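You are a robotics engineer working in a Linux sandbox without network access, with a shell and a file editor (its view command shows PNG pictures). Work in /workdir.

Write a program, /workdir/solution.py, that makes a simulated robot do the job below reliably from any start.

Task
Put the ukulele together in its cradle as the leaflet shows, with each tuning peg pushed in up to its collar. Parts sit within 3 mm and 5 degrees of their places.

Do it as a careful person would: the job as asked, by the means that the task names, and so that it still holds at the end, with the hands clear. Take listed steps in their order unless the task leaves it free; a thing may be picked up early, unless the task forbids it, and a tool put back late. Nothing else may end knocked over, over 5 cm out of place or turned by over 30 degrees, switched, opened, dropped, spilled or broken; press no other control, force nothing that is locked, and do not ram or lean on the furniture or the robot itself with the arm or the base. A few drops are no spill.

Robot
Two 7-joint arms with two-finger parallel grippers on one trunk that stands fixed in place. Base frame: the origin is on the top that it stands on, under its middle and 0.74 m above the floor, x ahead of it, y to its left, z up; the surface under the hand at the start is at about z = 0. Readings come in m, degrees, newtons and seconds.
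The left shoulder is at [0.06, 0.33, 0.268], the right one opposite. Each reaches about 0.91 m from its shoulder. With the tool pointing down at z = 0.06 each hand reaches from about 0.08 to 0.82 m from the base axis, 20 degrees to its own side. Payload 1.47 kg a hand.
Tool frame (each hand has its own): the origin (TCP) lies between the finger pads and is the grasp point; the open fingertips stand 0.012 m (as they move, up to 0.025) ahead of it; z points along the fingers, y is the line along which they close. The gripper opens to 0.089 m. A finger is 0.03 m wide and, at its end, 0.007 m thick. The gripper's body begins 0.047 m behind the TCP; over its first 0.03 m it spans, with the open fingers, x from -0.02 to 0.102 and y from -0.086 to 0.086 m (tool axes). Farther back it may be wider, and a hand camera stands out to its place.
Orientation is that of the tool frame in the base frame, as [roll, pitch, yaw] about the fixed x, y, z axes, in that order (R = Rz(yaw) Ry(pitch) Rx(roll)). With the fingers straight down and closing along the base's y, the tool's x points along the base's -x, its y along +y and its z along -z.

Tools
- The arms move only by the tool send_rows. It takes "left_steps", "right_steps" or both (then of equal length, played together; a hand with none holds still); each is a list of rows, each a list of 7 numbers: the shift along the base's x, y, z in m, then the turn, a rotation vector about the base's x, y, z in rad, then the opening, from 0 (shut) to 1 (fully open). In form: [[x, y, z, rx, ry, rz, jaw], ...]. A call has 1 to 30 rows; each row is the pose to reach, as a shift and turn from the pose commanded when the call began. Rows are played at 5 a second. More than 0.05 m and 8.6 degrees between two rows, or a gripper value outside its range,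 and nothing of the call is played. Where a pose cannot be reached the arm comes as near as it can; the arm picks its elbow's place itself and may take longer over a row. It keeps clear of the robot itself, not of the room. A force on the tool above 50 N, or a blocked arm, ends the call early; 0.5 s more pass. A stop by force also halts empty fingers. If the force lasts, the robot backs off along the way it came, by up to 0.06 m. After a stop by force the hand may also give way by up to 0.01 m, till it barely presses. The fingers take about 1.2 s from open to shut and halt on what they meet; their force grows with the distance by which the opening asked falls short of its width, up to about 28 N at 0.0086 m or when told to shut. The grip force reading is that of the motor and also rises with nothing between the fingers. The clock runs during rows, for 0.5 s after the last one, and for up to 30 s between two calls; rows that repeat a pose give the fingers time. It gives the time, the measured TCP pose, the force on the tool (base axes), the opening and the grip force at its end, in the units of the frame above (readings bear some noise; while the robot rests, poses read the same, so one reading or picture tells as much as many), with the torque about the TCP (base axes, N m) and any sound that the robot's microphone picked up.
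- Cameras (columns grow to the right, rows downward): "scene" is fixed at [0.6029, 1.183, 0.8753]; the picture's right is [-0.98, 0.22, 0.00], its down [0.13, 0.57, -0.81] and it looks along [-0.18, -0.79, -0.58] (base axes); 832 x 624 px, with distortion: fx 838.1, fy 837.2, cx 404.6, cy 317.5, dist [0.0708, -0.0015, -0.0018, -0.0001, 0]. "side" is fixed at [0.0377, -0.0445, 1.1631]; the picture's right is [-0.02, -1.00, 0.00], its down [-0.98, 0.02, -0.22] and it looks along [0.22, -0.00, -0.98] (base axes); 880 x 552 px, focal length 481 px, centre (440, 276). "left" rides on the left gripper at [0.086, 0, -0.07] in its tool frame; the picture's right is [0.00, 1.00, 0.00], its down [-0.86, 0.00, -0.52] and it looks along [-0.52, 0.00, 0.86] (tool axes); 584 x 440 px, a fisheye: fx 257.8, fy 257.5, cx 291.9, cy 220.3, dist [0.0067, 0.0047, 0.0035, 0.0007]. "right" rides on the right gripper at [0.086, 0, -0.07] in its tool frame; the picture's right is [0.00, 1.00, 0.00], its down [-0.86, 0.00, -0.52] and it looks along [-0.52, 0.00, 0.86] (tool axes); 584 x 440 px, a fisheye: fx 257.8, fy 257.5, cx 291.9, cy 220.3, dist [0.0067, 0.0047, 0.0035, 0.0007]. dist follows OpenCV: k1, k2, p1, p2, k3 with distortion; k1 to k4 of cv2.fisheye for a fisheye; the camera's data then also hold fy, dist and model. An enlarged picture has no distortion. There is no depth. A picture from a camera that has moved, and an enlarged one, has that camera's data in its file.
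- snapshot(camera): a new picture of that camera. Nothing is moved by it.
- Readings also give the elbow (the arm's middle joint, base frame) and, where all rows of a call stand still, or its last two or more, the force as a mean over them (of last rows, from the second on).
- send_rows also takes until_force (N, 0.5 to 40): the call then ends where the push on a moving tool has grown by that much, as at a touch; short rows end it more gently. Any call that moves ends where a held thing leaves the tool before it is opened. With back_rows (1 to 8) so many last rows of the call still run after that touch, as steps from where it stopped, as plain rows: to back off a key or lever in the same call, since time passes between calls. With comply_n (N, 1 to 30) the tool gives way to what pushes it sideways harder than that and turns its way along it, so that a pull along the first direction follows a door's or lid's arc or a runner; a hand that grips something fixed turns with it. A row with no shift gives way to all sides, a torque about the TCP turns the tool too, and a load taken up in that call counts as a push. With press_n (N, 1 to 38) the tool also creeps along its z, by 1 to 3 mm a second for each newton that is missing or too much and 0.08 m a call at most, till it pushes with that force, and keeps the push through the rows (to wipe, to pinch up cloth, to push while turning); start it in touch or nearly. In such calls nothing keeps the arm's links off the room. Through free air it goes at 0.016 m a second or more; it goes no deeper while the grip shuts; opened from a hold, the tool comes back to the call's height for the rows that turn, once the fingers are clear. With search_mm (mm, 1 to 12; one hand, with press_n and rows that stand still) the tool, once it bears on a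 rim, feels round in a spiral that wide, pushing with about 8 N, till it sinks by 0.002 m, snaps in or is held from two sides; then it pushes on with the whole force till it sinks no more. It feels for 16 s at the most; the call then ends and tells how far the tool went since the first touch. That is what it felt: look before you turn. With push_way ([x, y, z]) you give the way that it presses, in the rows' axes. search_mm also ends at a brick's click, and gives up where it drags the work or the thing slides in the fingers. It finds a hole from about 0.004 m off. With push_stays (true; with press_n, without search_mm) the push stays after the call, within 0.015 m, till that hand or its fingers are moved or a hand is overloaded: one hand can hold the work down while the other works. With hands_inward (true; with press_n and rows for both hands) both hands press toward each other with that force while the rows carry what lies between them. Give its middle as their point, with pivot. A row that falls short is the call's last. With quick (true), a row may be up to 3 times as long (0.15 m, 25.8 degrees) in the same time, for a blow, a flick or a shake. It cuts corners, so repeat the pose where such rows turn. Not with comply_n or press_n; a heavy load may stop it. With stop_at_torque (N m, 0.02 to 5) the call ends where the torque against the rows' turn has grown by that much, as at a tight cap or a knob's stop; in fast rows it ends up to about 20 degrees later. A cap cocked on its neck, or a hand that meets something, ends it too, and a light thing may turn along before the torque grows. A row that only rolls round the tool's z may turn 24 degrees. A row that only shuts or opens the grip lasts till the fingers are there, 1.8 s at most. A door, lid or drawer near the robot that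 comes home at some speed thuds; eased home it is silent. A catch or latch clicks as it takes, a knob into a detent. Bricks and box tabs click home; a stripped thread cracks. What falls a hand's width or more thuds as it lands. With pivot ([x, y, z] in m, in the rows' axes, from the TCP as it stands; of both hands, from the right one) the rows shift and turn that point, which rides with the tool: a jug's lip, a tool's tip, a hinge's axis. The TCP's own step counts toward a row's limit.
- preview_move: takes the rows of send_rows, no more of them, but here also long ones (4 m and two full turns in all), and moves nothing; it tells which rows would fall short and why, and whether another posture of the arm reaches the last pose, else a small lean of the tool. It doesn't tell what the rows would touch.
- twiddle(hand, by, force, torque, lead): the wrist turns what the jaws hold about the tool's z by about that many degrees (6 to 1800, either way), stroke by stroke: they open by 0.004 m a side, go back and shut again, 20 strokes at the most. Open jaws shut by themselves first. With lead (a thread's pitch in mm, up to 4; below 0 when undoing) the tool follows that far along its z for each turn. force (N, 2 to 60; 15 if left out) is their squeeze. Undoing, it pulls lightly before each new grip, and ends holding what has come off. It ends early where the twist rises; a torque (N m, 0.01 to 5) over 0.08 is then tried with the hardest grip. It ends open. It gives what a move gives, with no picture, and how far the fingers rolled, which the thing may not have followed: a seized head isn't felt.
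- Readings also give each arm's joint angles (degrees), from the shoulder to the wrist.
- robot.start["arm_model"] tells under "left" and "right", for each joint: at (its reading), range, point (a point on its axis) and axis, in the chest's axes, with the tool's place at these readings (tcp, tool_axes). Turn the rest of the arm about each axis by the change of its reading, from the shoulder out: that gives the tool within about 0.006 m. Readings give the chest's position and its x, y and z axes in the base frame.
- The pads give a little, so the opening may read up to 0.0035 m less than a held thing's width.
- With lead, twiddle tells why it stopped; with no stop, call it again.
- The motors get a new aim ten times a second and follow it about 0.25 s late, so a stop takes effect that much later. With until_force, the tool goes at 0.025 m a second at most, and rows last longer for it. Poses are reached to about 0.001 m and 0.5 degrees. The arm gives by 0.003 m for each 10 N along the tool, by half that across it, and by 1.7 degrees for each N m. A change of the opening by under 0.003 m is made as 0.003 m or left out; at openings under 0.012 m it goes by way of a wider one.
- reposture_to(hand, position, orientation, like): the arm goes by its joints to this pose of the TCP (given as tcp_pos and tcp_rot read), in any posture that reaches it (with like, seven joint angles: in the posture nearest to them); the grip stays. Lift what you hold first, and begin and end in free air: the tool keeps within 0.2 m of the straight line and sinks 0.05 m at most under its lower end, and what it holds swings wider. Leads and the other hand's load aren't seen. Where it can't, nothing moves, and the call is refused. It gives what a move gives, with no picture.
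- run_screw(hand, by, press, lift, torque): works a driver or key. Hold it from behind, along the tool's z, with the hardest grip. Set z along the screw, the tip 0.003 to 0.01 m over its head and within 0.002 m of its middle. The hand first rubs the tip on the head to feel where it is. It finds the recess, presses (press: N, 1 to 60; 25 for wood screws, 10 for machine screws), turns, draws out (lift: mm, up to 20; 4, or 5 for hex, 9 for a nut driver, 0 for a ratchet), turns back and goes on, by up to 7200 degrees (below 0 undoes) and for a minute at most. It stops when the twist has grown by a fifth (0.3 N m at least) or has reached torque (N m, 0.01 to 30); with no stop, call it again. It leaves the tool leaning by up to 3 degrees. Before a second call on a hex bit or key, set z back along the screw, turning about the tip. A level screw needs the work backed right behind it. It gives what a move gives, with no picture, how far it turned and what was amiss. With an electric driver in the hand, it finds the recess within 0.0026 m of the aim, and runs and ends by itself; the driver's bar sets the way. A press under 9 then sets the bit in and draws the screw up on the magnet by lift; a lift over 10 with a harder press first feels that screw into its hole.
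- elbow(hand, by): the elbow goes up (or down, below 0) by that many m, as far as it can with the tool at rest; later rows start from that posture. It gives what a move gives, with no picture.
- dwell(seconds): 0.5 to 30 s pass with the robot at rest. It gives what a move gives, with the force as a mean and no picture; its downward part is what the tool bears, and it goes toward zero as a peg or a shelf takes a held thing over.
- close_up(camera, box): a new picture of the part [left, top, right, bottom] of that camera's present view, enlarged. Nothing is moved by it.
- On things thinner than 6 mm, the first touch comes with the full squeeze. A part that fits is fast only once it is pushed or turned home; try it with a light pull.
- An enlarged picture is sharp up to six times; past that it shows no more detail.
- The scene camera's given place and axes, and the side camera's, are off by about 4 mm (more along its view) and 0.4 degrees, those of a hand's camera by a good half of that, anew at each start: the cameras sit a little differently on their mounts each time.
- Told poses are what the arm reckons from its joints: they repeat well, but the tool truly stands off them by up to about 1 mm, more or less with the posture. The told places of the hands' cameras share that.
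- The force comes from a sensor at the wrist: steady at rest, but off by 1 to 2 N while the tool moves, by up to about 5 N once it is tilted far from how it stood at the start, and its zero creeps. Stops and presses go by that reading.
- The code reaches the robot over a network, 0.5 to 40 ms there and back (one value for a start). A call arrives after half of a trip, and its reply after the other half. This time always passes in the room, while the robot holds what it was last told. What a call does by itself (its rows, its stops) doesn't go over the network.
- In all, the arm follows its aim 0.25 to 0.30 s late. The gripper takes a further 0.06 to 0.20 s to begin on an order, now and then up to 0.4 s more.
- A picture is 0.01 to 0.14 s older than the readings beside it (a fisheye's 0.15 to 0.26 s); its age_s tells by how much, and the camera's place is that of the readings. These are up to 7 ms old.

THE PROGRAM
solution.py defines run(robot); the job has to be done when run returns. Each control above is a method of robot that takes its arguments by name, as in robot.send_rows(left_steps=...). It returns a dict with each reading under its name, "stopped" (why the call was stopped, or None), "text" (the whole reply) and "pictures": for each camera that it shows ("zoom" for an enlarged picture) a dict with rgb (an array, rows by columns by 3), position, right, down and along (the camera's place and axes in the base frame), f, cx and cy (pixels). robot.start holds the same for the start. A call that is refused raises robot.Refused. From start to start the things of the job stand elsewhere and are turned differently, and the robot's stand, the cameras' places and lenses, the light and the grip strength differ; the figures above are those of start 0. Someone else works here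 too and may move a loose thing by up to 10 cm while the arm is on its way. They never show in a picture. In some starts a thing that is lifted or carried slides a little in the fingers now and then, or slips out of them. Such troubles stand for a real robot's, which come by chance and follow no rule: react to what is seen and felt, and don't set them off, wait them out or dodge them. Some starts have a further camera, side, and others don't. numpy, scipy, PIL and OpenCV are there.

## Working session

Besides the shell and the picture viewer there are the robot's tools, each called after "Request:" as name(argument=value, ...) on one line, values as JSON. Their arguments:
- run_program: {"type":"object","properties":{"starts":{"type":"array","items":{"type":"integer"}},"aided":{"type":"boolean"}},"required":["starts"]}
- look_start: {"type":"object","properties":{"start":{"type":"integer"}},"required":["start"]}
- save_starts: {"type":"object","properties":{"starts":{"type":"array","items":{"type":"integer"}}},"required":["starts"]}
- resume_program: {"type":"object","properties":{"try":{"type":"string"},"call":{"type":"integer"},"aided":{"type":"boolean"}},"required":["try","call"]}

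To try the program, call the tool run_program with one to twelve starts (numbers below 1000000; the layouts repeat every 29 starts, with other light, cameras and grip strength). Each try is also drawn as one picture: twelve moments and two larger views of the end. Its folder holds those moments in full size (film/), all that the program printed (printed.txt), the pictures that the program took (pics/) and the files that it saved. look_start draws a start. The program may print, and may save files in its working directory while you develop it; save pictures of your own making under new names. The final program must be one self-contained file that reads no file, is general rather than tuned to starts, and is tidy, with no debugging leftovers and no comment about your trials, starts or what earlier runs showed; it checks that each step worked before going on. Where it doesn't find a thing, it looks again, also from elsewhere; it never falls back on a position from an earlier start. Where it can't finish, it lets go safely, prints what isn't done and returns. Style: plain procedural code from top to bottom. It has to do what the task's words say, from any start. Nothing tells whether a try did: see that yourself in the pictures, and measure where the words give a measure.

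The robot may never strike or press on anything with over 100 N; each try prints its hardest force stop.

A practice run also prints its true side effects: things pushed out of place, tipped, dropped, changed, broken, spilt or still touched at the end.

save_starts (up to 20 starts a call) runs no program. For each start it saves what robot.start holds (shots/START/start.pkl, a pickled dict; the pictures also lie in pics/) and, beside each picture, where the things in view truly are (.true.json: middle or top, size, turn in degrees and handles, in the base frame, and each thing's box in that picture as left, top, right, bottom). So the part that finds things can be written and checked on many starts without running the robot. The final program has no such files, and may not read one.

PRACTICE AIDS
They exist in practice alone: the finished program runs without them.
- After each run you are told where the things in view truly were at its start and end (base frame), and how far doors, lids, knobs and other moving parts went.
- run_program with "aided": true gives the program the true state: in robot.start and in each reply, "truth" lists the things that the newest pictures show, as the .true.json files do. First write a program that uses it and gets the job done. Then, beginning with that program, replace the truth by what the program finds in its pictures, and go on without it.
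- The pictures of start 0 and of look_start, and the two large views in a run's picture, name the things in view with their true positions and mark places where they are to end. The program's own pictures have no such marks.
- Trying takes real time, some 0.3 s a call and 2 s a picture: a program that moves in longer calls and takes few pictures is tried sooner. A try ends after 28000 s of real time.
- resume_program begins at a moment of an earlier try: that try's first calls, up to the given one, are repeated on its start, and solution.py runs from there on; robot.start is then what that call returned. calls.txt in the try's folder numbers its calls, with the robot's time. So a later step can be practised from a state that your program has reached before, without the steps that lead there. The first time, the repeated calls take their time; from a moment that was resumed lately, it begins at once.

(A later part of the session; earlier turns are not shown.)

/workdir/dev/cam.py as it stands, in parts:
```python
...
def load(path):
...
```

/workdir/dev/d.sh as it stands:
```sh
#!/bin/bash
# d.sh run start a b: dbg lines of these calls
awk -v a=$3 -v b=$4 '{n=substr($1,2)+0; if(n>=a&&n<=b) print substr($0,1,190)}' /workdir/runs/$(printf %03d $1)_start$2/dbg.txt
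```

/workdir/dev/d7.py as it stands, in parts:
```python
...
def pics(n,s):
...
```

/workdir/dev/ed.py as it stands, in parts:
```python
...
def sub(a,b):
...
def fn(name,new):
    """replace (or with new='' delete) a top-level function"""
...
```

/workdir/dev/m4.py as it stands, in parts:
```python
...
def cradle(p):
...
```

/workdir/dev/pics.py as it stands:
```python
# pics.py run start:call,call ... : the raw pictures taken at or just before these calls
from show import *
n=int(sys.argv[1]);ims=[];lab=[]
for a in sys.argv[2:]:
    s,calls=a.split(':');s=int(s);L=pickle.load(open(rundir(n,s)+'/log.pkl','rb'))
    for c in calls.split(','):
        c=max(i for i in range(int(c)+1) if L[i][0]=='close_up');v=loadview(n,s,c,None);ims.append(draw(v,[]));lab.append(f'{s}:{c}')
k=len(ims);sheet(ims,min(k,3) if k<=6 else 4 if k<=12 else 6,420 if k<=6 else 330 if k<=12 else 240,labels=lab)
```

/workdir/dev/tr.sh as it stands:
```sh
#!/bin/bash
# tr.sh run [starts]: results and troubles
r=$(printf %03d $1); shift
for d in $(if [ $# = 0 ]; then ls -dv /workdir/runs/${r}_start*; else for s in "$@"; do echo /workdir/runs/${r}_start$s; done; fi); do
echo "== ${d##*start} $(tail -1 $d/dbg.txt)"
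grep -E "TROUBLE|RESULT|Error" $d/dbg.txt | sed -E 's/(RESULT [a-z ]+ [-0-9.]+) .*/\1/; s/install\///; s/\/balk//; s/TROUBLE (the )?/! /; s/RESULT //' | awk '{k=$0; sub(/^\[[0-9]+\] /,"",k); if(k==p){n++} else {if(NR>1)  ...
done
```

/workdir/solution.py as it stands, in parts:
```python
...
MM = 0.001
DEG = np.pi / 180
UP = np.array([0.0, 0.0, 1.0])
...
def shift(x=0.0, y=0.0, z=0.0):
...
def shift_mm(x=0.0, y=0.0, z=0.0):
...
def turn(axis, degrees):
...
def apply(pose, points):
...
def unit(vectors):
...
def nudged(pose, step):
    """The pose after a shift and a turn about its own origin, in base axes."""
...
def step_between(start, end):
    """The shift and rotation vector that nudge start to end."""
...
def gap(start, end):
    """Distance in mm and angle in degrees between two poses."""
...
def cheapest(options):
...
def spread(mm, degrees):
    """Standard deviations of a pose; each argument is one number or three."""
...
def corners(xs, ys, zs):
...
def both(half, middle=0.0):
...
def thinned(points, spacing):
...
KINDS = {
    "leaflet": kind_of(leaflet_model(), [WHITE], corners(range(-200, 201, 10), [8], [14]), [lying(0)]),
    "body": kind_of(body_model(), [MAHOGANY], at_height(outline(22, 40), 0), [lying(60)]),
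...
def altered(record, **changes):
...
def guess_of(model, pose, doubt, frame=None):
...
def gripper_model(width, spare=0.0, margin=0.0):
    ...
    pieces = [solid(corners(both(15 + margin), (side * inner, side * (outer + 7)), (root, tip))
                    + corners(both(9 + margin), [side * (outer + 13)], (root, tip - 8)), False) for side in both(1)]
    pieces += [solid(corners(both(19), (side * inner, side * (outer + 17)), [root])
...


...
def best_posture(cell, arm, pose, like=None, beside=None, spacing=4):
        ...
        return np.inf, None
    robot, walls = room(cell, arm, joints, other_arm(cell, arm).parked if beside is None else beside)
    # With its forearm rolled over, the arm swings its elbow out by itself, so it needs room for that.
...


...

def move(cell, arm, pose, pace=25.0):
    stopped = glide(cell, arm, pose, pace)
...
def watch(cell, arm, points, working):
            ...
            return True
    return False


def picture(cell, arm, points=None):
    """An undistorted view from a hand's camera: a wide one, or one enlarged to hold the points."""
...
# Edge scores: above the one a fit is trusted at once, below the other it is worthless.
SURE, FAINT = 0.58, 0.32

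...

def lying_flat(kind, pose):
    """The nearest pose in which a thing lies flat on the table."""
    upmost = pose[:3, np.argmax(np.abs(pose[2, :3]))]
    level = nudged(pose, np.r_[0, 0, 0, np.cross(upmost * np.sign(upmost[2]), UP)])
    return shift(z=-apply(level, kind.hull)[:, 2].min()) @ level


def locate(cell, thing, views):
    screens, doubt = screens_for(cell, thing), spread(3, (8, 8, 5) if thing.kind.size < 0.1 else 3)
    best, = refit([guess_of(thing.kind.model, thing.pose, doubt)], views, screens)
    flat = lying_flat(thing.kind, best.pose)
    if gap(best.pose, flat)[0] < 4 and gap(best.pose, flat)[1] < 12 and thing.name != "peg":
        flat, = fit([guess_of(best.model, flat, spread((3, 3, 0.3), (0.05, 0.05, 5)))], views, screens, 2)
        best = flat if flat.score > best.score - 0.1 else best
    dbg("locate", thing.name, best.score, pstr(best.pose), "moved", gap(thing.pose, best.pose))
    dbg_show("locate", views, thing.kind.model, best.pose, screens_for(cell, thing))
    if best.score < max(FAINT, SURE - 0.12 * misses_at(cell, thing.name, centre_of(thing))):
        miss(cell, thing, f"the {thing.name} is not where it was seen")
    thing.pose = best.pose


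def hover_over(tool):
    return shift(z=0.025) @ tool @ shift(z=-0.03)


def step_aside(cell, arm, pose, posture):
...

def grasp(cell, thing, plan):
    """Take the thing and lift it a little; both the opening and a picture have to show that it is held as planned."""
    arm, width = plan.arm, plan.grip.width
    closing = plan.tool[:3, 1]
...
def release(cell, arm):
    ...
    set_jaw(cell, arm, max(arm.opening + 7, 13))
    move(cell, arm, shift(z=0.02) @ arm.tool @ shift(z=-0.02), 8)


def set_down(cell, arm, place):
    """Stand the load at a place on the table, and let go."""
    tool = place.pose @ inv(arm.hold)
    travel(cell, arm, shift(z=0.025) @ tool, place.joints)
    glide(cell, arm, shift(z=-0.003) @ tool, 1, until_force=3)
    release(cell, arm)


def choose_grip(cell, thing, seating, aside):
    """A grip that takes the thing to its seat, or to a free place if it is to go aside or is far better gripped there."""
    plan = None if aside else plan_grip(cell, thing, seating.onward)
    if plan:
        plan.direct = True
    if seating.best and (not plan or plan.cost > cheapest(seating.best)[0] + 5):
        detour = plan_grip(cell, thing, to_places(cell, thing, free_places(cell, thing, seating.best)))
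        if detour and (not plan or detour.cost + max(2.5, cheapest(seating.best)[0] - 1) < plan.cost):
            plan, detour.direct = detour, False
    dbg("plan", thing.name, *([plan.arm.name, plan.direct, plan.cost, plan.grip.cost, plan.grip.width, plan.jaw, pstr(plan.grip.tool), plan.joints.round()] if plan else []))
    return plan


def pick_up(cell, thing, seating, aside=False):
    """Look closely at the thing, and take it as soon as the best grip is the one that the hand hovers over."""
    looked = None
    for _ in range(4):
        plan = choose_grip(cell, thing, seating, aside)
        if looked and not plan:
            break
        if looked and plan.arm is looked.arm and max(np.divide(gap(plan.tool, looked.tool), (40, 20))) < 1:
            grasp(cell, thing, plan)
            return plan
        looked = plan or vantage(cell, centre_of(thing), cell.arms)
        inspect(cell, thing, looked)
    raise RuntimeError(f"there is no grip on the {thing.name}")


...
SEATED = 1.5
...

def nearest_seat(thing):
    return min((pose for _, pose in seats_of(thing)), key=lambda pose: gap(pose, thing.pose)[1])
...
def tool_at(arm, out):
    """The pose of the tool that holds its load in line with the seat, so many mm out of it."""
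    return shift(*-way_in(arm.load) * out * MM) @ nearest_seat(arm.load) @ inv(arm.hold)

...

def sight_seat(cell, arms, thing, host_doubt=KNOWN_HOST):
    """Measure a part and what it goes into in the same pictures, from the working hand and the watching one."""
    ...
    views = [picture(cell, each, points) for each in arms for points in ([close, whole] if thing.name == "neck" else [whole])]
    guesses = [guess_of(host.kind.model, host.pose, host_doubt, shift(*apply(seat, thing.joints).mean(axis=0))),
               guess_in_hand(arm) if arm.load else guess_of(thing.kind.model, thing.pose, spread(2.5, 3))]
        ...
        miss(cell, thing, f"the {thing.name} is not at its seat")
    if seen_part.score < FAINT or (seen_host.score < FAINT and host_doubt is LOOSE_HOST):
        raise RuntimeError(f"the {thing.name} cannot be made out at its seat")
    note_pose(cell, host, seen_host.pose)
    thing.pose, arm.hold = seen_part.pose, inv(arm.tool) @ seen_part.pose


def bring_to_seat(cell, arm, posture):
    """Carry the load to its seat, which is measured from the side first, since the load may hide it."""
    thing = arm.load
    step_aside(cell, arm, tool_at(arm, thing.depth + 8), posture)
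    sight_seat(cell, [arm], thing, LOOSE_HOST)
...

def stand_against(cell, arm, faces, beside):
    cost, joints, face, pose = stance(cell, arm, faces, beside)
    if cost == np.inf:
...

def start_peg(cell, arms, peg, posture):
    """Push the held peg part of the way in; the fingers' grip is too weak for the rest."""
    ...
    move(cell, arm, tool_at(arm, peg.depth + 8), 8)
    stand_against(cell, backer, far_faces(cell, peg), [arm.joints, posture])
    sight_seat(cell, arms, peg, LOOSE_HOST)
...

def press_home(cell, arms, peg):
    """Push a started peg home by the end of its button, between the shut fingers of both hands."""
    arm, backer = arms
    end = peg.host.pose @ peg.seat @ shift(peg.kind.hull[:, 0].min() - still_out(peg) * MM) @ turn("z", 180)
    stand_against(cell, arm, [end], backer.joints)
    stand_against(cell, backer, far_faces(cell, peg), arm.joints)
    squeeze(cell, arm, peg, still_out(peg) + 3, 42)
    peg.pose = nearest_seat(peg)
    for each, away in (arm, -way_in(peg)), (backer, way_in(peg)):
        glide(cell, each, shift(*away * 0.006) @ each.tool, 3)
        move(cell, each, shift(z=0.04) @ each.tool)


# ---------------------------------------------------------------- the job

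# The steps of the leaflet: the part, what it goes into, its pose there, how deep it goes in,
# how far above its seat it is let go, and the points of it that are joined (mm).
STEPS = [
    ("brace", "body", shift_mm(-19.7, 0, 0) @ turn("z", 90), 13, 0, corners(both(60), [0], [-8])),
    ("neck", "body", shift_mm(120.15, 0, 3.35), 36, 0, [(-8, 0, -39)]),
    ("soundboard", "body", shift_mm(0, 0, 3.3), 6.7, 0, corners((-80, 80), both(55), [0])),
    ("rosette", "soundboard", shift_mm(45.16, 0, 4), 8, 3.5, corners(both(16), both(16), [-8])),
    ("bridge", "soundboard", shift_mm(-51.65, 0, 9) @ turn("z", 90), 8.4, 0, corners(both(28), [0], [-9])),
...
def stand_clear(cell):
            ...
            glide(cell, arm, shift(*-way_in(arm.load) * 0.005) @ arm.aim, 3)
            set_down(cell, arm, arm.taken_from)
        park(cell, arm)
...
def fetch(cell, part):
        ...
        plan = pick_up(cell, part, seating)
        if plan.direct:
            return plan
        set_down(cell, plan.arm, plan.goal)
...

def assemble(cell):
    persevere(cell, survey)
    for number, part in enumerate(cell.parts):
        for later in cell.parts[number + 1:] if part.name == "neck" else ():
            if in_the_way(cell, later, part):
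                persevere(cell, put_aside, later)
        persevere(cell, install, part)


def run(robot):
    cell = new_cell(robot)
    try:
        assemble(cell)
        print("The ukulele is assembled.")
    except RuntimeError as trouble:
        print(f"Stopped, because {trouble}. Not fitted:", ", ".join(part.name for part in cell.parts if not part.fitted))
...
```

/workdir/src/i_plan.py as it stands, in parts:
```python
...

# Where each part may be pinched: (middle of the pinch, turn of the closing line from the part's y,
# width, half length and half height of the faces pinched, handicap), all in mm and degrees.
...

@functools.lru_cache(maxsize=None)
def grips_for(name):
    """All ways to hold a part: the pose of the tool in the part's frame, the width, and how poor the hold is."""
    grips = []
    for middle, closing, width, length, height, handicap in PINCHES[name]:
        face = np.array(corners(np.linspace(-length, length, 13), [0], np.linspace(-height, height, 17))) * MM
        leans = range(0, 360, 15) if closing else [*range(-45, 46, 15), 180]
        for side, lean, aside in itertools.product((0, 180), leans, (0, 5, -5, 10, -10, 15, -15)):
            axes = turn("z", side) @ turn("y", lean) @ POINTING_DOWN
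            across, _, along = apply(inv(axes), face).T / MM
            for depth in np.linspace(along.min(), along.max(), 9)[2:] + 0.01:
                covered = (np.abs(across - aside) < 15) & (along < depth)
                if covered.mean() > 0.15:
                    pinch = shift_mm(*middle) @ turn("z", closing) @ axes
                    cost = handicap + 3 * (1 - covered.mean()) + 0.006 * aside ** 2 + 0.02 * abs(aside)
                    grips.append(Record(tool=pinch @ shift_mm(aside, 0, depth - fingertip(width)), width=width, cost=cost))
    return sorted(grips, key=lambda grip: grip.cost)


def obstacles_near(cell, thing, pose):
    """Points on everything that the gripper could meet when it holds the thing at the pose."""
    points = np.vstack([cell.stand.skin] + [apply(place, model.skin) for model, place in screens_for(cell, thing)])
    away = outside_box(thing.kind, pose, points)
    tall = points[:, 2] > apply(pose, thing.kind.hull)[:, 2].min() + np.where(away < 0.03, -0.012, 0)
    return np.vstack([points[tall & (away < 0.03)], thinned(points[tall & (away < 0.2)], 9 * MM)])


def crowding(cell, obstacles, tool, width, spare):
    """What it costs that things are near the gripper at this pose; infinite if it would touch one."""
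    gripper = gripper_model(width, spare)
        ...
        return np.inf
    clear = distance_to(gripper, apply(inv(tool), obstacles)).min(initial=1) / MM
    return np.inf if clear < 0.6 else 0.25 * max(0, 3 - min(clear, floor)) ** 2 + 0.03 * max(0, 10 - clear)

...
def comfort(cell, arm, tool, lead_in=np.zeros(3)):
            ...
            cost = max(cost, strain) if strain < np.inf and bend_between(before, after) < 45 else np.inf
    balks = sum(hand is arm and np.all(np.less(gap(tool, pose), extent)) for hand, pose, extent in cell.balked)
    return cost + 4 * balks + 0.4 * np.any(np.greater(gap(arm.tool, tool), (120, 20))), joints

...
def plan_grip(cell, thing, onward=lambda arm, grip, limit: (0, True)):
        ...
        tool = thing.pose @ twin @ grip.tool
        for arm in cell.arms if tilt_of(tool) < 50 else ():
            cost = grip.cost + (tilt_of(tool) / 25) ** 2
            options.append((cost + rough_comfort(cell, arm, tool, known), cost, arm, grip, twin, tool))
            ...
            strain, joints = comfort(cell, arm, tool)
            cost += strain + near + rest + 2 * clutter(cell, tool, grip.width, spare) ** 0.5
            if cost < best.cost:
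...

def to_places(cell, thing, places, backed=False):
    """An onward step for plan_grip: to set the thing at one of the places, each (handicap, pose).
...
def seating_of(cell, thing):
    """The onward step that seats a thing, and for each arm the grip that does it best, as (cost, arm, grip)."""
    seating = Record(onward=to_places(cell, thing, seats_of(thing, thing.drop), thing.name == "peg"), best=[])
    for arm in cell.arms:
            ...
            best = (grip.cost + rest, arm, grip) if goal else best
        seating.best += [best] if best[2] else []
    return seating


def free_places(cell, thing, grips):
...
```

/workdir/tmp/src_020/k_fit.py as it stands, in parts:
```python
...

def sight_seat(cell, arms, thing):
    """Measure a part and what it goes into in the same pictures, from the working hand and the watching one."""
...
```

View /workdir/tmp/a.png

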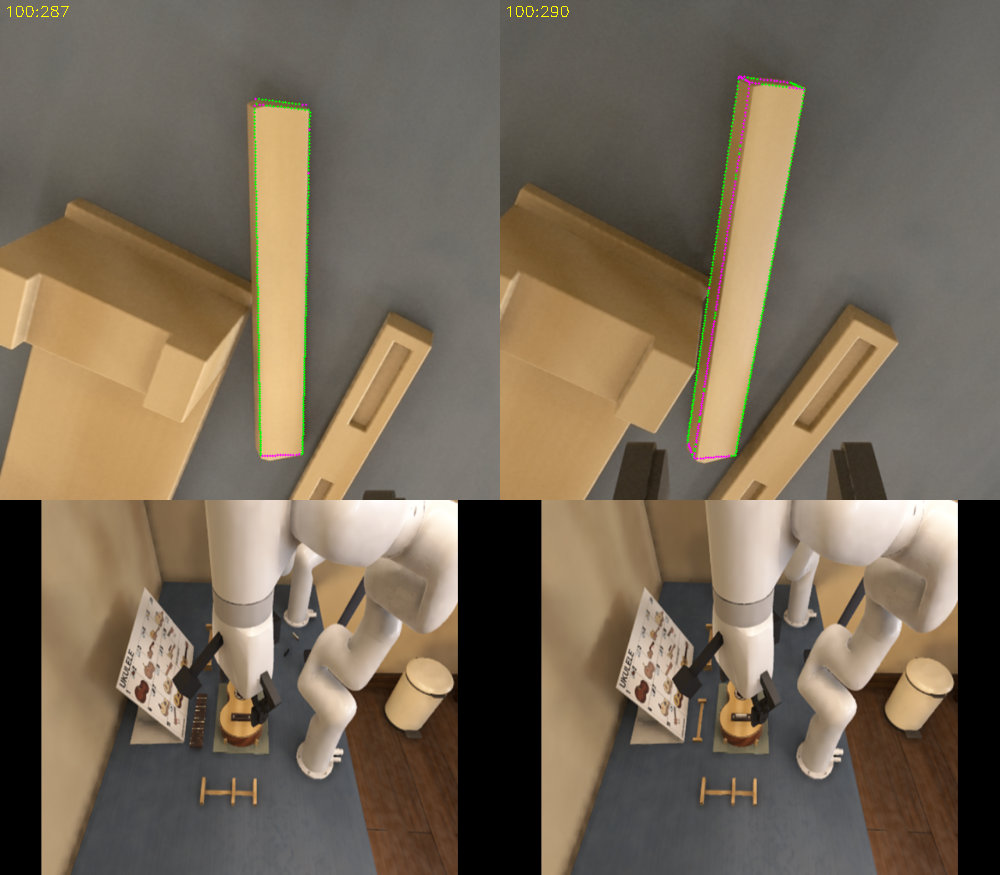

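```bash
cd /workdir && rm -rf tmp/src_022 && cp -r src tmp/src_022
cat > tmp/e.py <<'EOF'
import sys,re; sys.path.insert(0,'dev')
from ed import *
p='/workdir/src/i_plan.py';s=open(p).read()
a=s.index('# Where each part may be pinched');b=s.index('@functools.lru_cache(maxsize=None)\ndef grips_for')
s=s[:a]+'''# The closing line of a pinch across a part's sides, across its ends, and across its top and bottom edges.
CLOSINGS = {"sides": np.eye(4), "ends": turn("z", 90), "edges": turn("x", 90)}
MEETING_PLACE = 0.38, 0.0, 0.2


def pinch(x, z, width, face, cover, handicap=0.0, across="sides", lean=45, aside=15):
    """A place to pinch a part (mm, degrees): the half length and half height of the faces there, the least
    share of them that the fingers must cover, and how far the fingers may lean and stand aside."""
    return Record(pose=shift_mm(x, 0, z) @ CLOSINGS[across], width=width, face=face, cover=cover,
                  handicap=handicap, across=across, lean=lean, aside=aside)


def bar_pinches(length, width):
    """A bar is best held by its sides; a pinch at one end leaves room for the other hand."""
    ends = both(19 if length < 60 else 30)
    pinches = [pinch(0, -8, width, (18, 8), 0.2)] + [pinch(x, -8, width, (9, 8), 0.3, 2) for x in ends]
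    pinches += [pinch(x, -8, 16, (9, width / 2), 0.7, 1, "edges", lean=15, aside=0) for x in ends]
    return pinches + [pinch(0, -8, length, (width / 2, 8), 0.2, 1.5, "ends")] * (length < 60)


PINCHES = {
    "brace": bar_pinches(128, 10),
    "neck": [pinch(x, -5, 44.3 - 0.046 * x, (16, 5), 0.4, abs(x - 130) / 8) for x in (130, 105, 155)],
    "soundboard": [pinch(-51.65, 3.2, 62.2, (2, 3.2), 0.8, lean=0, aside=5)],
    "rosette": [pinch(0, -3, 57.8, (3, 3), 0.8, aside=5)],
    "bridge": [pinch(x, -4.5, 24, (16, 4.5), 0.3, abs(x) / 14) for x in (0, 20, -20)]
              + [pinch(0, -4.5, 72, (12, 4.5), 0.4, 1.5, "ends")],
    "saddle": bar_pinches(39, 4),
    "string guide": bar_pinches(36, 6),
    "fretboard": [pinch(x, -2.7, 40.7 - 0.048 * x, (16, 2.7), 0.5, abs(x) / 25) for x in (0, 30, -30, 60, -60)],
    "peg": [pinch(-19.5, 0, 21, (6, 4), 0.6, aside=10), pinch(-0.8, 0, 54.5, (3, 3), 0.6, 1.5, "ends", lean=90, aside=10)],
}


'''+s[b:]
open(p,'w').write(s)
fn('grips_for','''def grips_for(name):
    """All ways to hold a part: the pose of the tool in the part's frame, the width, and how poor the hold is."""
    grips = []
    for each in PINCHES[name]:
        face = np.array(corners(np.linspace(*both(each.face[0]), 13), [0], np.linspace(*both(each.face[1]), 17)))
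        leans, asides = range(-each.lean, each.lean + 1, 15), range(-each.aside, each.aside + 1, 5)
        for side, lean, aside in itertools.product((0, 180), leans, asides):
            axes = turn("z", side) @ turn("y", lean) @ POINTING_DOWN
            across, _, along = apply(inv(axes), face).T
            there = distance_to(KINDS[name].model, apply(each.pose, face * MM)) < each.width / 2 * MM
            for depth in np.linspace(along.min(), along.max(), 9)[2:] + 0.01:
                cover = np.mean(there & (np.abs(across - aside) < 15) & (along < depth))
                if cover > each.cover * there.mean():
                    tool = each.pose @ axes @ shift_mm(aside, 0, depth - fingertip(each.width))
                    cost = each.handicap + 3 * (1 - cover) + 0.006 * aside ** 2 + 0.02 * abs(aside)
                    grips.append(Record(tool=tool, width=each.width, across=each.across, cost=cost))
    return sorted(grips, key=lambda grip: grip.cost)
''')
sub('[pinch(x, -8, width, (9, 8), 0.3, 2) for x in ends]','[pinch(x, -8, width, (9, 8), 0.3, 1.2, aside=5) for x in ends]')
sub('0.7, 1, "edges", lean=15, aside=0)','0.7, 0, "edges", lean=15, aside=0)')
fn('obstacles_near','''def obstacles_near(cell, thing, pose):
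    """Points on everything that the gripper could meet as it comes down to the thing at the pose."""
    points = [apply(place, model.skin) for model, place in screens_for(cell, thing)]
    points += [apply(arm.tool, gripper_model(round(arm.opening)).skin) for arm in cell.arms if arm.load]
    points, top = np.vstack([cell.stand.skin, *points]), apply(pose, thing.kind.hull)[:, 2].max()
    away = outside_box(thing.kind, pose, points)
    roof = points[(away < 0.05) & (points[:, 2] > top + 0.01) & (points[:, 2] < SAFE_HEIGHT)]
    under = [roof - np.outer(share * (roof[:, 2] - top), UP) for share in (0.5, 1)]
    return np.vstack([points[away < 0.03], thinned(np.vstack([points[away < 0.2], *under]), 9 * MM)])
''')
sub('''    clear = distance_to(gripper, apply(inv(tool), obstacles)).min(initial=1) / MM
''','''    near = obstacles[np.all((obstacles > hull.min(axis=0) - 0.01) & (obstacles < hull.max(axis=0) + 0.01), axis=1)]
    clear = distance_to(gripper, apply(inv(tool), near)).min(initial=1) / MM
''')
sub('''        for arm in cell.arms if tilt_of(tool) < 50 else ():
''','''        for arm in [arm for arm in cell.arms if not arm.load and tilt_of(tool) < 50]:
''')
sub('''            cost += strain + near + rest + 2 * clutter(cell, tool, grip.width, spare) ** 0.5''','''            cost += strain + near + rest + 2 * clutter(cell, tool, grip.width, spare) ** 0.5 * (tool[2, 3] < SAFE_HEIGHT)''')
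fn('to_places','''def to_places(cell, thing, places, seated=False):
    """An onward step for plan_grip: to bring the thing to one of the places, each (handicap, pose).

    To be seated it should not be hidden by the fingers, and a peg needs room for the other hand to back it.
    """
    known, goals, nearby, backings, backed = {}, {}, {}, {}, seated and thing.name == "peg"

    def goal_at(arm, grip, pose):
        spot, tool = tuple(np.round(apply(pose, thing.kind.middle), 2)), pose @ grip.tool
        if spot not in nearby:
            nearby[spot] = obstacles_near(cell, thing, pose)
        goal = Record(cost=crowding(cell, nearby[spot], tool, grip.width, 3), pose=pose, tool=tool, seated=seated)
        if goal.cost < np.inf:
            strain, goal.joints = comfort(cell, arm, tool, backed * 0.04 * way_in(thing))
            goal.cost += strain
        if goal.cost < np.inf and backed:
            key = arm.name, *np.round(goal.joints / 5)
            if key not in backings:
                backings[key] = stance(cell, other_arm(cell, arm), far_faces(cell, thing), goal.joints, nearby[spot])[0]
            goal.cost += 0.4 * backings[key]
        return goal

    def onward(arm, grip, limit):
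        best = None
        for number, (handicap, pose) in enumerate(places):
            tilt, key = tilt_of(pose @ grip.tool), (arm.name, id(grip), number)
            cost = handicap + min((tilt / 15) ** 2, 3 + tilt / 45) + 5 * (seated and grip.across != "sides")
            if tilt < 50 and cost < limit and cost + rough_comfort(cell, arm, pose @ grip.tool, known) < limit:
                if key not in goals:
                    goals[key] = goal_at(arm, grip, pose)
                if cost + goals[key].cost < limit:
                    limit, best = cost + goals[key].cost, goals[key]
        return limit, best

    return onward


def to_other_hand(cell, thing):
    """An onward step for plan_grip: to hold out a bar that lay flat, so that the other hand can take its sides."""
    offers = {}
    for arm in cell.arms:
        pose = shift(*MEETING_PLACE) @ turn("x", 45 * np.sign(arm.shoulder[1])) @ shift(*-thing.kind.middle)
        offers[arm.name] = to_places(cell, thing, [(-4, pose @ twin) for twin in thing.kind.twins])
    return lambda arm, grip, limit: offers[arm.name](arm, grip, limit) if grip.across == "edges" else (limit, None)
''')
sub('seats_of(thing, thing.drop), thing.name == "peg")','seats_of(thing, thing.drop), seated=True)')
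sub('''    robot, walls = room(cell, arm, joints, other_arm(cell, arm).parked if beside is None else beside)''',
'''    other = other_arm(cell, arm)
    robot, walls = room(cell, arm, joints, beside if beside is not None else other.joints if other.load else other.parked)''')
sub('(root, tip - 8)','(root, tip - 19)')

# ---- picking
sub('SURE, FAINT = 0.58, 0.32','SURE, FAINT = 0.55, 0.32')
fn('lying_flat','''def lying_flat(kind, pose):
    """The nearest pose in which a thing lies flat on the table."""
    upmost = pose[:3, np.argmax(np.abs(pose[2, :3]))]
    spin = unit(np.cross(upmost * np.sign(upmost[2]), UP)) * np.arccos(min(1, abs(upmost[2])))
    level = nudged(pose @ shift(*kind.middle), np.r_[0, 0, 0, spin]) @ shift(*-kind.middle)
    return shift(z=-lowest(kind, level)) @ level


def lowest(kind, pose):
    return apply(pose, kind.hull)[:, 2].min()
''')
fn('locate','''def locate(cell, thing, views):
    """Measure a loose thing; unless the pictures speak against it, it is taken to lie flat on the table."""
    kind, screens, middle = thing.kind, screens_for(cell, thing), thing.pose @ shift(*thing.kind.middle)
    levers = np.array([np.delete(np.ptp(kind.hull, axis=0), axis).max() / 2 for axis in range(3)])
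    best, = refit([guess_of(kind.model, thing.pose, spread(3, np.maximum(2.5, 3 * MM / levers / DEG)), middle)], views, screens)
    sunk = max(0, -lowest(kind, best.pose))
    options = [(50 * sunk - best.score, altered(best, pose=shift(z=sunk) @ best.pose))]
    for lie in kind.lies if lowest(kind, best.pose) < 0.005 and thing.name != "peg" else ():
        flat = lying_flat(kind, middle @ shift(z=-lie[2, 3]) @ lie @ shift(*-kind.middle))
        flat, = refit([guess_of(kind.model, flat, spread((3, 3, 0.3), (0.05, 0.05, 4)))], views, screens)
        options.append((-0.08 - flat.score, flat))
    best = cheapest(options)[1]
    dbg("locate", thing.name, np.array([each.score for _, each in options]), pstr(best.pose), "moved", gap(thing.pose, best.pose))
    dbg_show("locate", views, thing.kind.model, best.pose, screens_for(cell, thing))
    if best.score < max(FAINT, SURE - 0.12 * misses_at(cell, thing.name, centre_of(thing))):
        miss(cell, thing, f"the {thing.name} is not where it was seen")
    thing.pose = best.pose
''')
fn('grasp','''def backed_off(tool, distance):
    """The tool drawn back as nearly upward as is possible without its fingers brushing what lies between them."""
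    return shift(*distance * unit(UP - tool[:3, 1] * tool[2, 1])) @ tool


def way_out(neck_pose, thing):
    """The shortest level shift that brings a thing out from under the neck."""
    skin, roof = apply(thing.pose, thinned(thing.kind.model.skin, 5 * MM)), apply(neck_pose, KINDS["neck"].model.skin)
    roof = thinned(roof[roof[:, 2] > skin[:, 2].max() + 0.01, :2], 4 * MM)
    shifts = [distance * MM * turn("z", heading)[:3, 0] for distance in range(0, 90, 10) for heading in range(0, 360, 45)]
    return next((each for each in shifts if cdist((skin + each)[:, :2], roof).min(initial=1) > 6 * MM), shifts[0])


def close_on(cell, thing, plan):
    """Bring the open fingers round the thing and shut them; the opening has to show that they hold it."""
    arm, width, above = plan.arm, plan.grip.width, backed_off(plan.tool, 0.022)
    set_jaw(cell, arm, plan.jaw)
    move(cell, arm, above)
    glide(cell, arm, plan.tool, 2.5, until_force=6)
    if gap(arm.tool, plan.tool)[0] > 2:
        cell.balked.append((arm, plan.tool, (12, 10)))
        glide(cell, arm, above)
        raise RuntimeError(f"the fingers met something beside the {thing.name}")
    set_jaw(cell, arm, 0)
    send(cell, arm, np.zeros((3, 6)))
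    dbg("grasped", arm.opening, width, arm.force)
    if not max(1, width - 4.5) < arm.opening < width + 2:
        set_jaw(cell, arm, plan.jaw)
        move(cell, arm, above)
        raise RuntimeError(f"the fingers missed the {thing.name}")
    slide = step_between(inv(plan.grip.tool), inv(arm.tool) @ thing.pose @ plan.twin)
    arm.load, arm.hold = thing, shift(slide[0], 0, slide[2]) @ inv(plan.grip.tool)
    arm.least_opening = max(arm.opening - 6, arm.opening / 2)
    arm.goal, arm.put_back = plan.goal, Record(pose=thing.pose @ plan.twin, tool=plan.tool, joints=plan.joints)


def grasp(cell, thing, plan):
    """Take the thing from the table or the other hand and lift it a little; a picture has to show it held as planned."""
    arm, giver, neck = plan.arm, other_arm(cell, plan.arm), cell.parts[-1].host
    close_on(cell, thing, plan)
    if giver.load:
        arm.put_back = plan.goal
        release(cell, giver)
        move(cell, giver, giver.tool @ shift(z=-0.08))
        park(cell, giver)
    if neck.fitted and way_out(neck.pose, thing).any():
        move(cell, arm, shift(*way_out(neck.pose, thing) + 0.003 * UP) @ arm.tool, 3)
    move(cell, arm, shift(z=0.03) @ arm.tool, 6)
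    views = [picture(cell, arm, apply(thing.pose, thing.kind.hull))]
    held, = refit([guess_in_hand(arm)], views, ())
    dbg("held", held.score, step_between(arm.hold, inv(arm.tool) @ held.pose) / spread(1, 1))
    dbg_show("held", views, held.model, held.pose, [])
    if held.score > FAINT:
        arm.hold = inv(arm.tool) @ held.pose
    if plan.goal.seated and (held.score < FAINT or gap(thing.pose, held.pose)[1] > 10):
        cell.balked.append((arm, plan.tool, (12, 10)))
        raise RuntimeError(f"the {thing.name} does not sit in the fingers as it should")
''')
sub('''    move(cell, arm, shift(z=0.02) @ arm.tool @ shift(z=-0.02), 8)''','''    move(cell, arm, backed_off(arm.tool, 0.02) @ shift(z=-0.02), 8)''')
fn('set_down','''def set_down(cell, arm, place):
    """Stand the load at a place on the table, and let go; if it has tipped in the fingers, the table rights it."""
    tool = place.pose @ inv(arm.hold)
    tool = tool if max(gap(tool, place.tool)) < 6 else place.tool
    hanging = max(0, lowest(arm.load.kind, place.pose) - lowest(arm.load.kind, tool @ arm.hold))
    travel(cell, arm, shift(z=0.02 + hanging) @ tool, place.joints)
    glide(cell, arm, shift(z=-0.003) @ tool, 1, until_force=3 + 3 * (hanging > 0.002))
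    release(cell, arm)
''')
fn('choose_grip','''def choose_grip(cell, thing, seating, aside):
    """A grip that takes the thing to its seat, or to a free place if it is to go aside or is far better gripped there,
    or to the other hand if that is much easier still."""
    plan, best = None if aside else plan_grip(cell, thing, seating.onward), cheapest(seating.best)[0]
    cost = plan.cost if plan else np.inf
    if cost > best + 4:
        detour = plan_grip(cell, thing, to_places(cell, thing, free_places(cell, thing, seating.best)))
        if detour and detour.cost + max(2.5, best - 1) < cost:
            plan, cost = detour, detour.cost + max(2.5, best - 1)
    if cost > 14 and any(each.across == "edges" for each in PINCHES[thing.name]) and not any(arm.load for arm in cell.arms):
        handing = plan_grip(cell, thing, to_other_hand(cell, thing))
        plan = handing if handing and handing.cost + 6 < cost else plan
    dbg("plan", thing.name, *([plan.arm.name, plan.goal.seated or plan.grip.across, plan.cost, plan.grip.cost, plan.grip.width, plan.jaw, pstr(plan.grip.tool), plan.joints.round()] if plan else []))
    return plan


def hand_over(cell, giver, seating):
    """Pass a bar to the other hand, in a grip that can stand it upright."""
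    thing = giver.load
    travel(cell, giver, giver.goal.pose @ inv(giver.hold), giver.goal.joints)
    plan = choose_grip(cell, thing, seating, aside=True)
    if not plan:
        balk(cell, giver, giver.tool, f"cannot pass the {thing.name} on")
    travel(cell, plan.arm, backed_off(plan.tool, 0.1), plan.joints)
    grasp(cell, thing, plan)
    return plan
''')
sub('''            grasp(cell, thing, plan)
            return plan
''','''            grasp(cell, thing, plan)
            return hand_over(cell, plan.arm, seating) if plan.grip.across == "edges" else plan
''')
sub('''        seating.best += [best] if best[2] else []
''','''        seating.best += [best] if best[2] else []
    if not seating.best:
        raise RuntimeError(f"no arm can get at the seat of the {thing.name}")
''')

# ---- fitting
fn('nearest_seat','''def nearest_seat(thing, pose=None):
    """Of the like poses in which a part may be seated, the one that is turned least from a pose, by default its own."""
    return min((seat for _, seat in seats_of(thing)), key=lambda seat: gap(seat, thing.pose if pose is None else pose)[1])
''')
sub('@ nearest_seat(arm.load) @ inv(arm.hold)','@ nearest_seat(arm.load, arm.goal.pose) @ inv(arm.hold)')
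sub('def sight_seat(cell, arms, thing, host_doubt=KNOWN_HOST):','def sight_seat(cell, arms, thing):')
sub('host.pose, host_doubt, shift','host.pose, thing.host_doubt, shift')
sub('''(seen_host.score < FAINT and host_doubt is LOOSE_HOST):''','''(seen_host.score < FAINT and thing.name == "peg"):''')
sub('''    note_pose(cell, host, seen_host.pose)
    thing.pose''','''    if seen_host.score > FAINT:
        note_pose(cell, host, seen_host.pose)
    if seen_host.score > SURE and thing.name != "peg":
        thing.host_doubt = KNOWN_HOST
    thing.pose''')
for f in 'k_fit','m_run':
    p=f'/workdir/src/{f}.py';s=open(p).read();open(p,'w').write(re.sub(r'(sight_seat\(cell, \S+, \w+), LOOSE_HOST[^)]*\)',r'\1)',s))
fn('stance','''def stance(cell, arm, faces, beside, obstacles):
    """The best way to stand shut fingers against one of some faces, each given by a frame whose x points out of it.

    beside lists postures of the other arm. Gives (cost, joints above the place, face, tool pose).
    """
    best = np.inf, None, None, None
    for face, (handicap, against) in itertools.product(faces, stances()):
        pose, near = face @ against, face @ shift(0.007) @ against
        cost = handicap + 2 * (face is not faces[0]) + 0.7 * (gap(arm.tool, pose)[1] > 5) + 4 * balks_at(cell, arm, pose)
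        strain, joints = best_posture(cell, arm, pose, beside=beside) if cost < best[0] else (np.inf, None)
        if cost + strain < best[0]:
            cost += crowding(cell, obstacles, shift(z=-0.004) @ near, 0, 0)
            above, lifted = best_posture(cell, arm, shift(z=0.07) @ near, joints, beside)
            if cost + max(strain, above) < best[0] and bend_between(joints, lifted) < 45:
                best = cost + max(strain, above), lifted, face, pose
    return best
''')
sub('''def stand_against(cell, arm, faces, beside):
    cost, joints, face, pose = stance(cell, arm, faces, beside)''','''def stand_against(cell, arm, peg, faces, beside):
    cost, joints, face, pose = stance(cell, arm, faces, beside, obstacles_near(cell, peg, nearest_seat(peg)))''')
sub('stand_against(cell, backer, far_faces(cell, peg), [arm.joints, posture])','stand_against(cell, backer, peg, far_faces(cell, peg), [arm.joints, arm.goal.joints])')
sub('def start_peg(cell, arms, peg, posture):','def start_peg(cell, arms, peg):')
sub('def bring_to_seat(cell, arm, posture):','def bring_to_seat(cell, arm):')
sub('thing.depth + 8), posture)','thing.depth + 8), arm.goal.joints)')
sub('''    balks = sum(hand is arm and np.all(np.less(gap(tool, pose), extent)) for hand, pose, extent in cell.balked)
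    return cost + 4 * balks +''','''    return cost + 4 * balks_at(cell, arm, tool) +''')
sub('''def move(cell, arm, pose, pace=25.0):''','''def balks_at(cell, arm, tool):
    return sum(hand is arm and np.all(np.less(gap(tool, pose), extent)) for hand, pose, extent in cell.balked)


def move(cell, arm, pose, pace=25.0):''')
fn('press_home','''def press_home(cell, arms, peg):
    """Push a started peg home by the end of its button, between the shut fingers of both hands.

    Before they let go, the hands bring the neck back in line with the cradle.
    """
    (arm, backer), neck, push = arms, peg.host, np.r_[way_in(peg), 0, 0, 0]
    end = neck.pose @ peg.seat @ shift(peg.kind.hull[:, 0].min() - still_out(peg) * MM) @ turn("z", 180)
    stand_against(cell, arm, peg, [end], backer.joints)
    stand_against(cell, backer, peg, far_faces(cell, peg), arm.joints)
    squeeze(cell, arm, peg, still_out(peg) + 3, 42)
    seat = neck.pose @ peg.seat
    views = [picture(cell, each, apply(seat, corners((-0.01, 0.07), both(0.04), [0]))) for each in arms]
    seen, = refit([guess_of(neck.kind.model, neck.pose, LOOSE_HOST, seat)], views, screens_for(cell, neck, peg))
    astray = np.clip(step_between(final_pose(peg), seen.pose @ peg.seat) @ push, *both(0.006)) * (seen.score > SURE)
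    dbg("astray", seen.score, astray / MM)
    along, apart = np.r_[np.linspace(0, -astray, 5), np.full(6, -astray)], np.clip(np.arange(-5, 6), 0, 4) * 1.7 * MM
    send(cell, arm, np.outer(along - apart, push), np.outer(along + apart, push))
    note_pose(cell, neck, nudged(seen.pose, -astray * push))
    peg.pose = nearest_seat(peg)
    for each in arms:
        move(cell, each, shift(z=0.04) @ each.tool)
''')

# ---- the job
sub('set_down(cell, arm, arm.taken_from)','set_down(cell, arm, arm.put_back)')
sub('''        return False
    lying,''','''        return False
    if way_out(final_pose(neck), part).any():
        return True
    lying,''')
sub('        if plan.direct:\n','        if plan.goal.seated:\n')
fn('install','''def is_home(part):
    return started(part) and still_out(part) < SEATED


def install(cell, part):
    """Do one step of the leaflet, or what is left of it, and see that it worked."""
    part.host_doubt = LOOSE_HOST
    if part.strayed:
        find_again(cell, part)
    if started(part):
        plan = vantage(cell, centre_of(part), part.workers)
        park(cell, other_arm(cell, plan.arm))
        set_jaw(cell, plan.arm, FULL_OPENING)
        travel(cell, plan.arm, hover_over(plan.tool), plan.joints)
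        sight_seat(cell, with_watcher(cell, plan.arm, part, plan.joints), part)
    if not (started(part) if part.name == "peg" else is_home(part)):
        plan = fetch(cell, part)
        part.workers, arms = [plan.arm], [plan.arm, other_arm(cell, plan.arm)]
        bring_to_seat(cell, plan.arm)
        if part.name == "peg":
            start_peg(cell, arms, part)
        else:
            arms = with_watcher(cell, plan.arm, part, plan.goal.joints)
            lower_in(cell, arms, part)
        release(cell, plan.arm)
        sight_seat(cell, arms, part)
    if part.name == "peg" and started(part) and not is_home(part):
        arms = [plan.arm, other_arm(cell, plan.arm)]
        press_home(cell, arms, part)
        sight_seat(cell, arms, part)
    dbg("RESULT", part.name, still_out(part), step_between(np.eye(4), inv(nearest_seat(part)) @ part.pose) / spread(1, 1))
    if not is_home(part):
        raise RuntimeError(f"the {part.name} is not home")
    part.fitted = True
    park(cell, other_arm(cell, plan.arm))


def review(cell, parts):
    """Look over some fitted parts; those that no longer show at their seats have to be seen to again."""
    views = circle_over(cell, cell.arms, np.vstack([apply(part.pose, part.kind.hull) for part in parts]))
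    for part in parts:
        seen, = refit([guess_of(part.kind.model, part.pose, spread(1, 1))], views, screens_for(cell, part))
        dbg("review", part.name, seen.score, step_between(part.pose, seen.pose) / spread(1, 1))
        part.fitted = seen.score > FAINT + 0.1 and gap(seen.pose, part.pose)[0] < 4
''')
fn('assemble','''def assemble(cell):
    """The leaflet's steps in two stages, the body and then the neck; each ends with a look at its small parts."""
    persevere(cell, survey)
    on_body, on_neck = cell.parts[3:6], [cell.parts[6], *cell.parts[8:]]
    for stage, groups in (cell.parts[:6], [on_body]), (cell.parts, [on_body, on_neck]):
        for _ in range(3):
            missing = [part for part in stage if not part.fitted]
            for part in missing:
                for later in cell.parts[2:] if part.name == "neck" else ():
                    if in_the_way(cell, later, part):
                        persevere(cell, put_aside, later)
                persevere(cell, install, part)
            for group in groups if len(missing) > 2 else ():
                persevere(cell, review, group)
''')
EOF
python3 tmp/e.py && dev/build.sh && python3 -m pyflakes solution.py 2>/dev/null | head; cat dev/u4.py
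```

```text
2136 solution.py
# u4.py layout step: state just before that step (earlier parts fitted); prints the plan
from mock import *
import mock
def state(lay,step):
    mock.LAY=lay;m=Mock(lay);cell=new_cell(m);mock.survey(cell)
    for p in cell.parts[:step]: p.pose,p.fitted=final_pose(p),True
    for a in cell.arms: park(cell,a)
    return cell,cell.parts[step]
if __name__=='__main__':
  for a in sys.argv[1:]:
    lay,step=map(int,a.split(':'));cell,t=state(lay,step);t0=time.time()
    seating=to_places(cell,t,seats_of(t,t.drop),backed=t.name=='peg');G=seating_grips(cell,t,seating);t1=time.time()
    print(a,t.name,pstr(t.pose),'body',cell.things[1].pose[:2,3],[(round(c,1),x.name[0]) for c,x,g in G])
    def show(tag,p): print('  ',tag,*([p.arm.name,round(p.cost,1),pstr(p.grip.tool),p.joints.round(),p.goal.joints.round(),pstr(p.goal.pose)] if p else []),f'{time.time()-t1:.0f}s')
    show('direct',plan_grip(cell,t,seating))
    if G: P=free_places(cell,t,G);print('   places',np.round([min(c for c,_ in P[i:i+len(P)//4]) for i in range(0,len(P),len(P)//4)],1));show('detour',plan_grip(cell,t,to_places(cell,t,P)))
```

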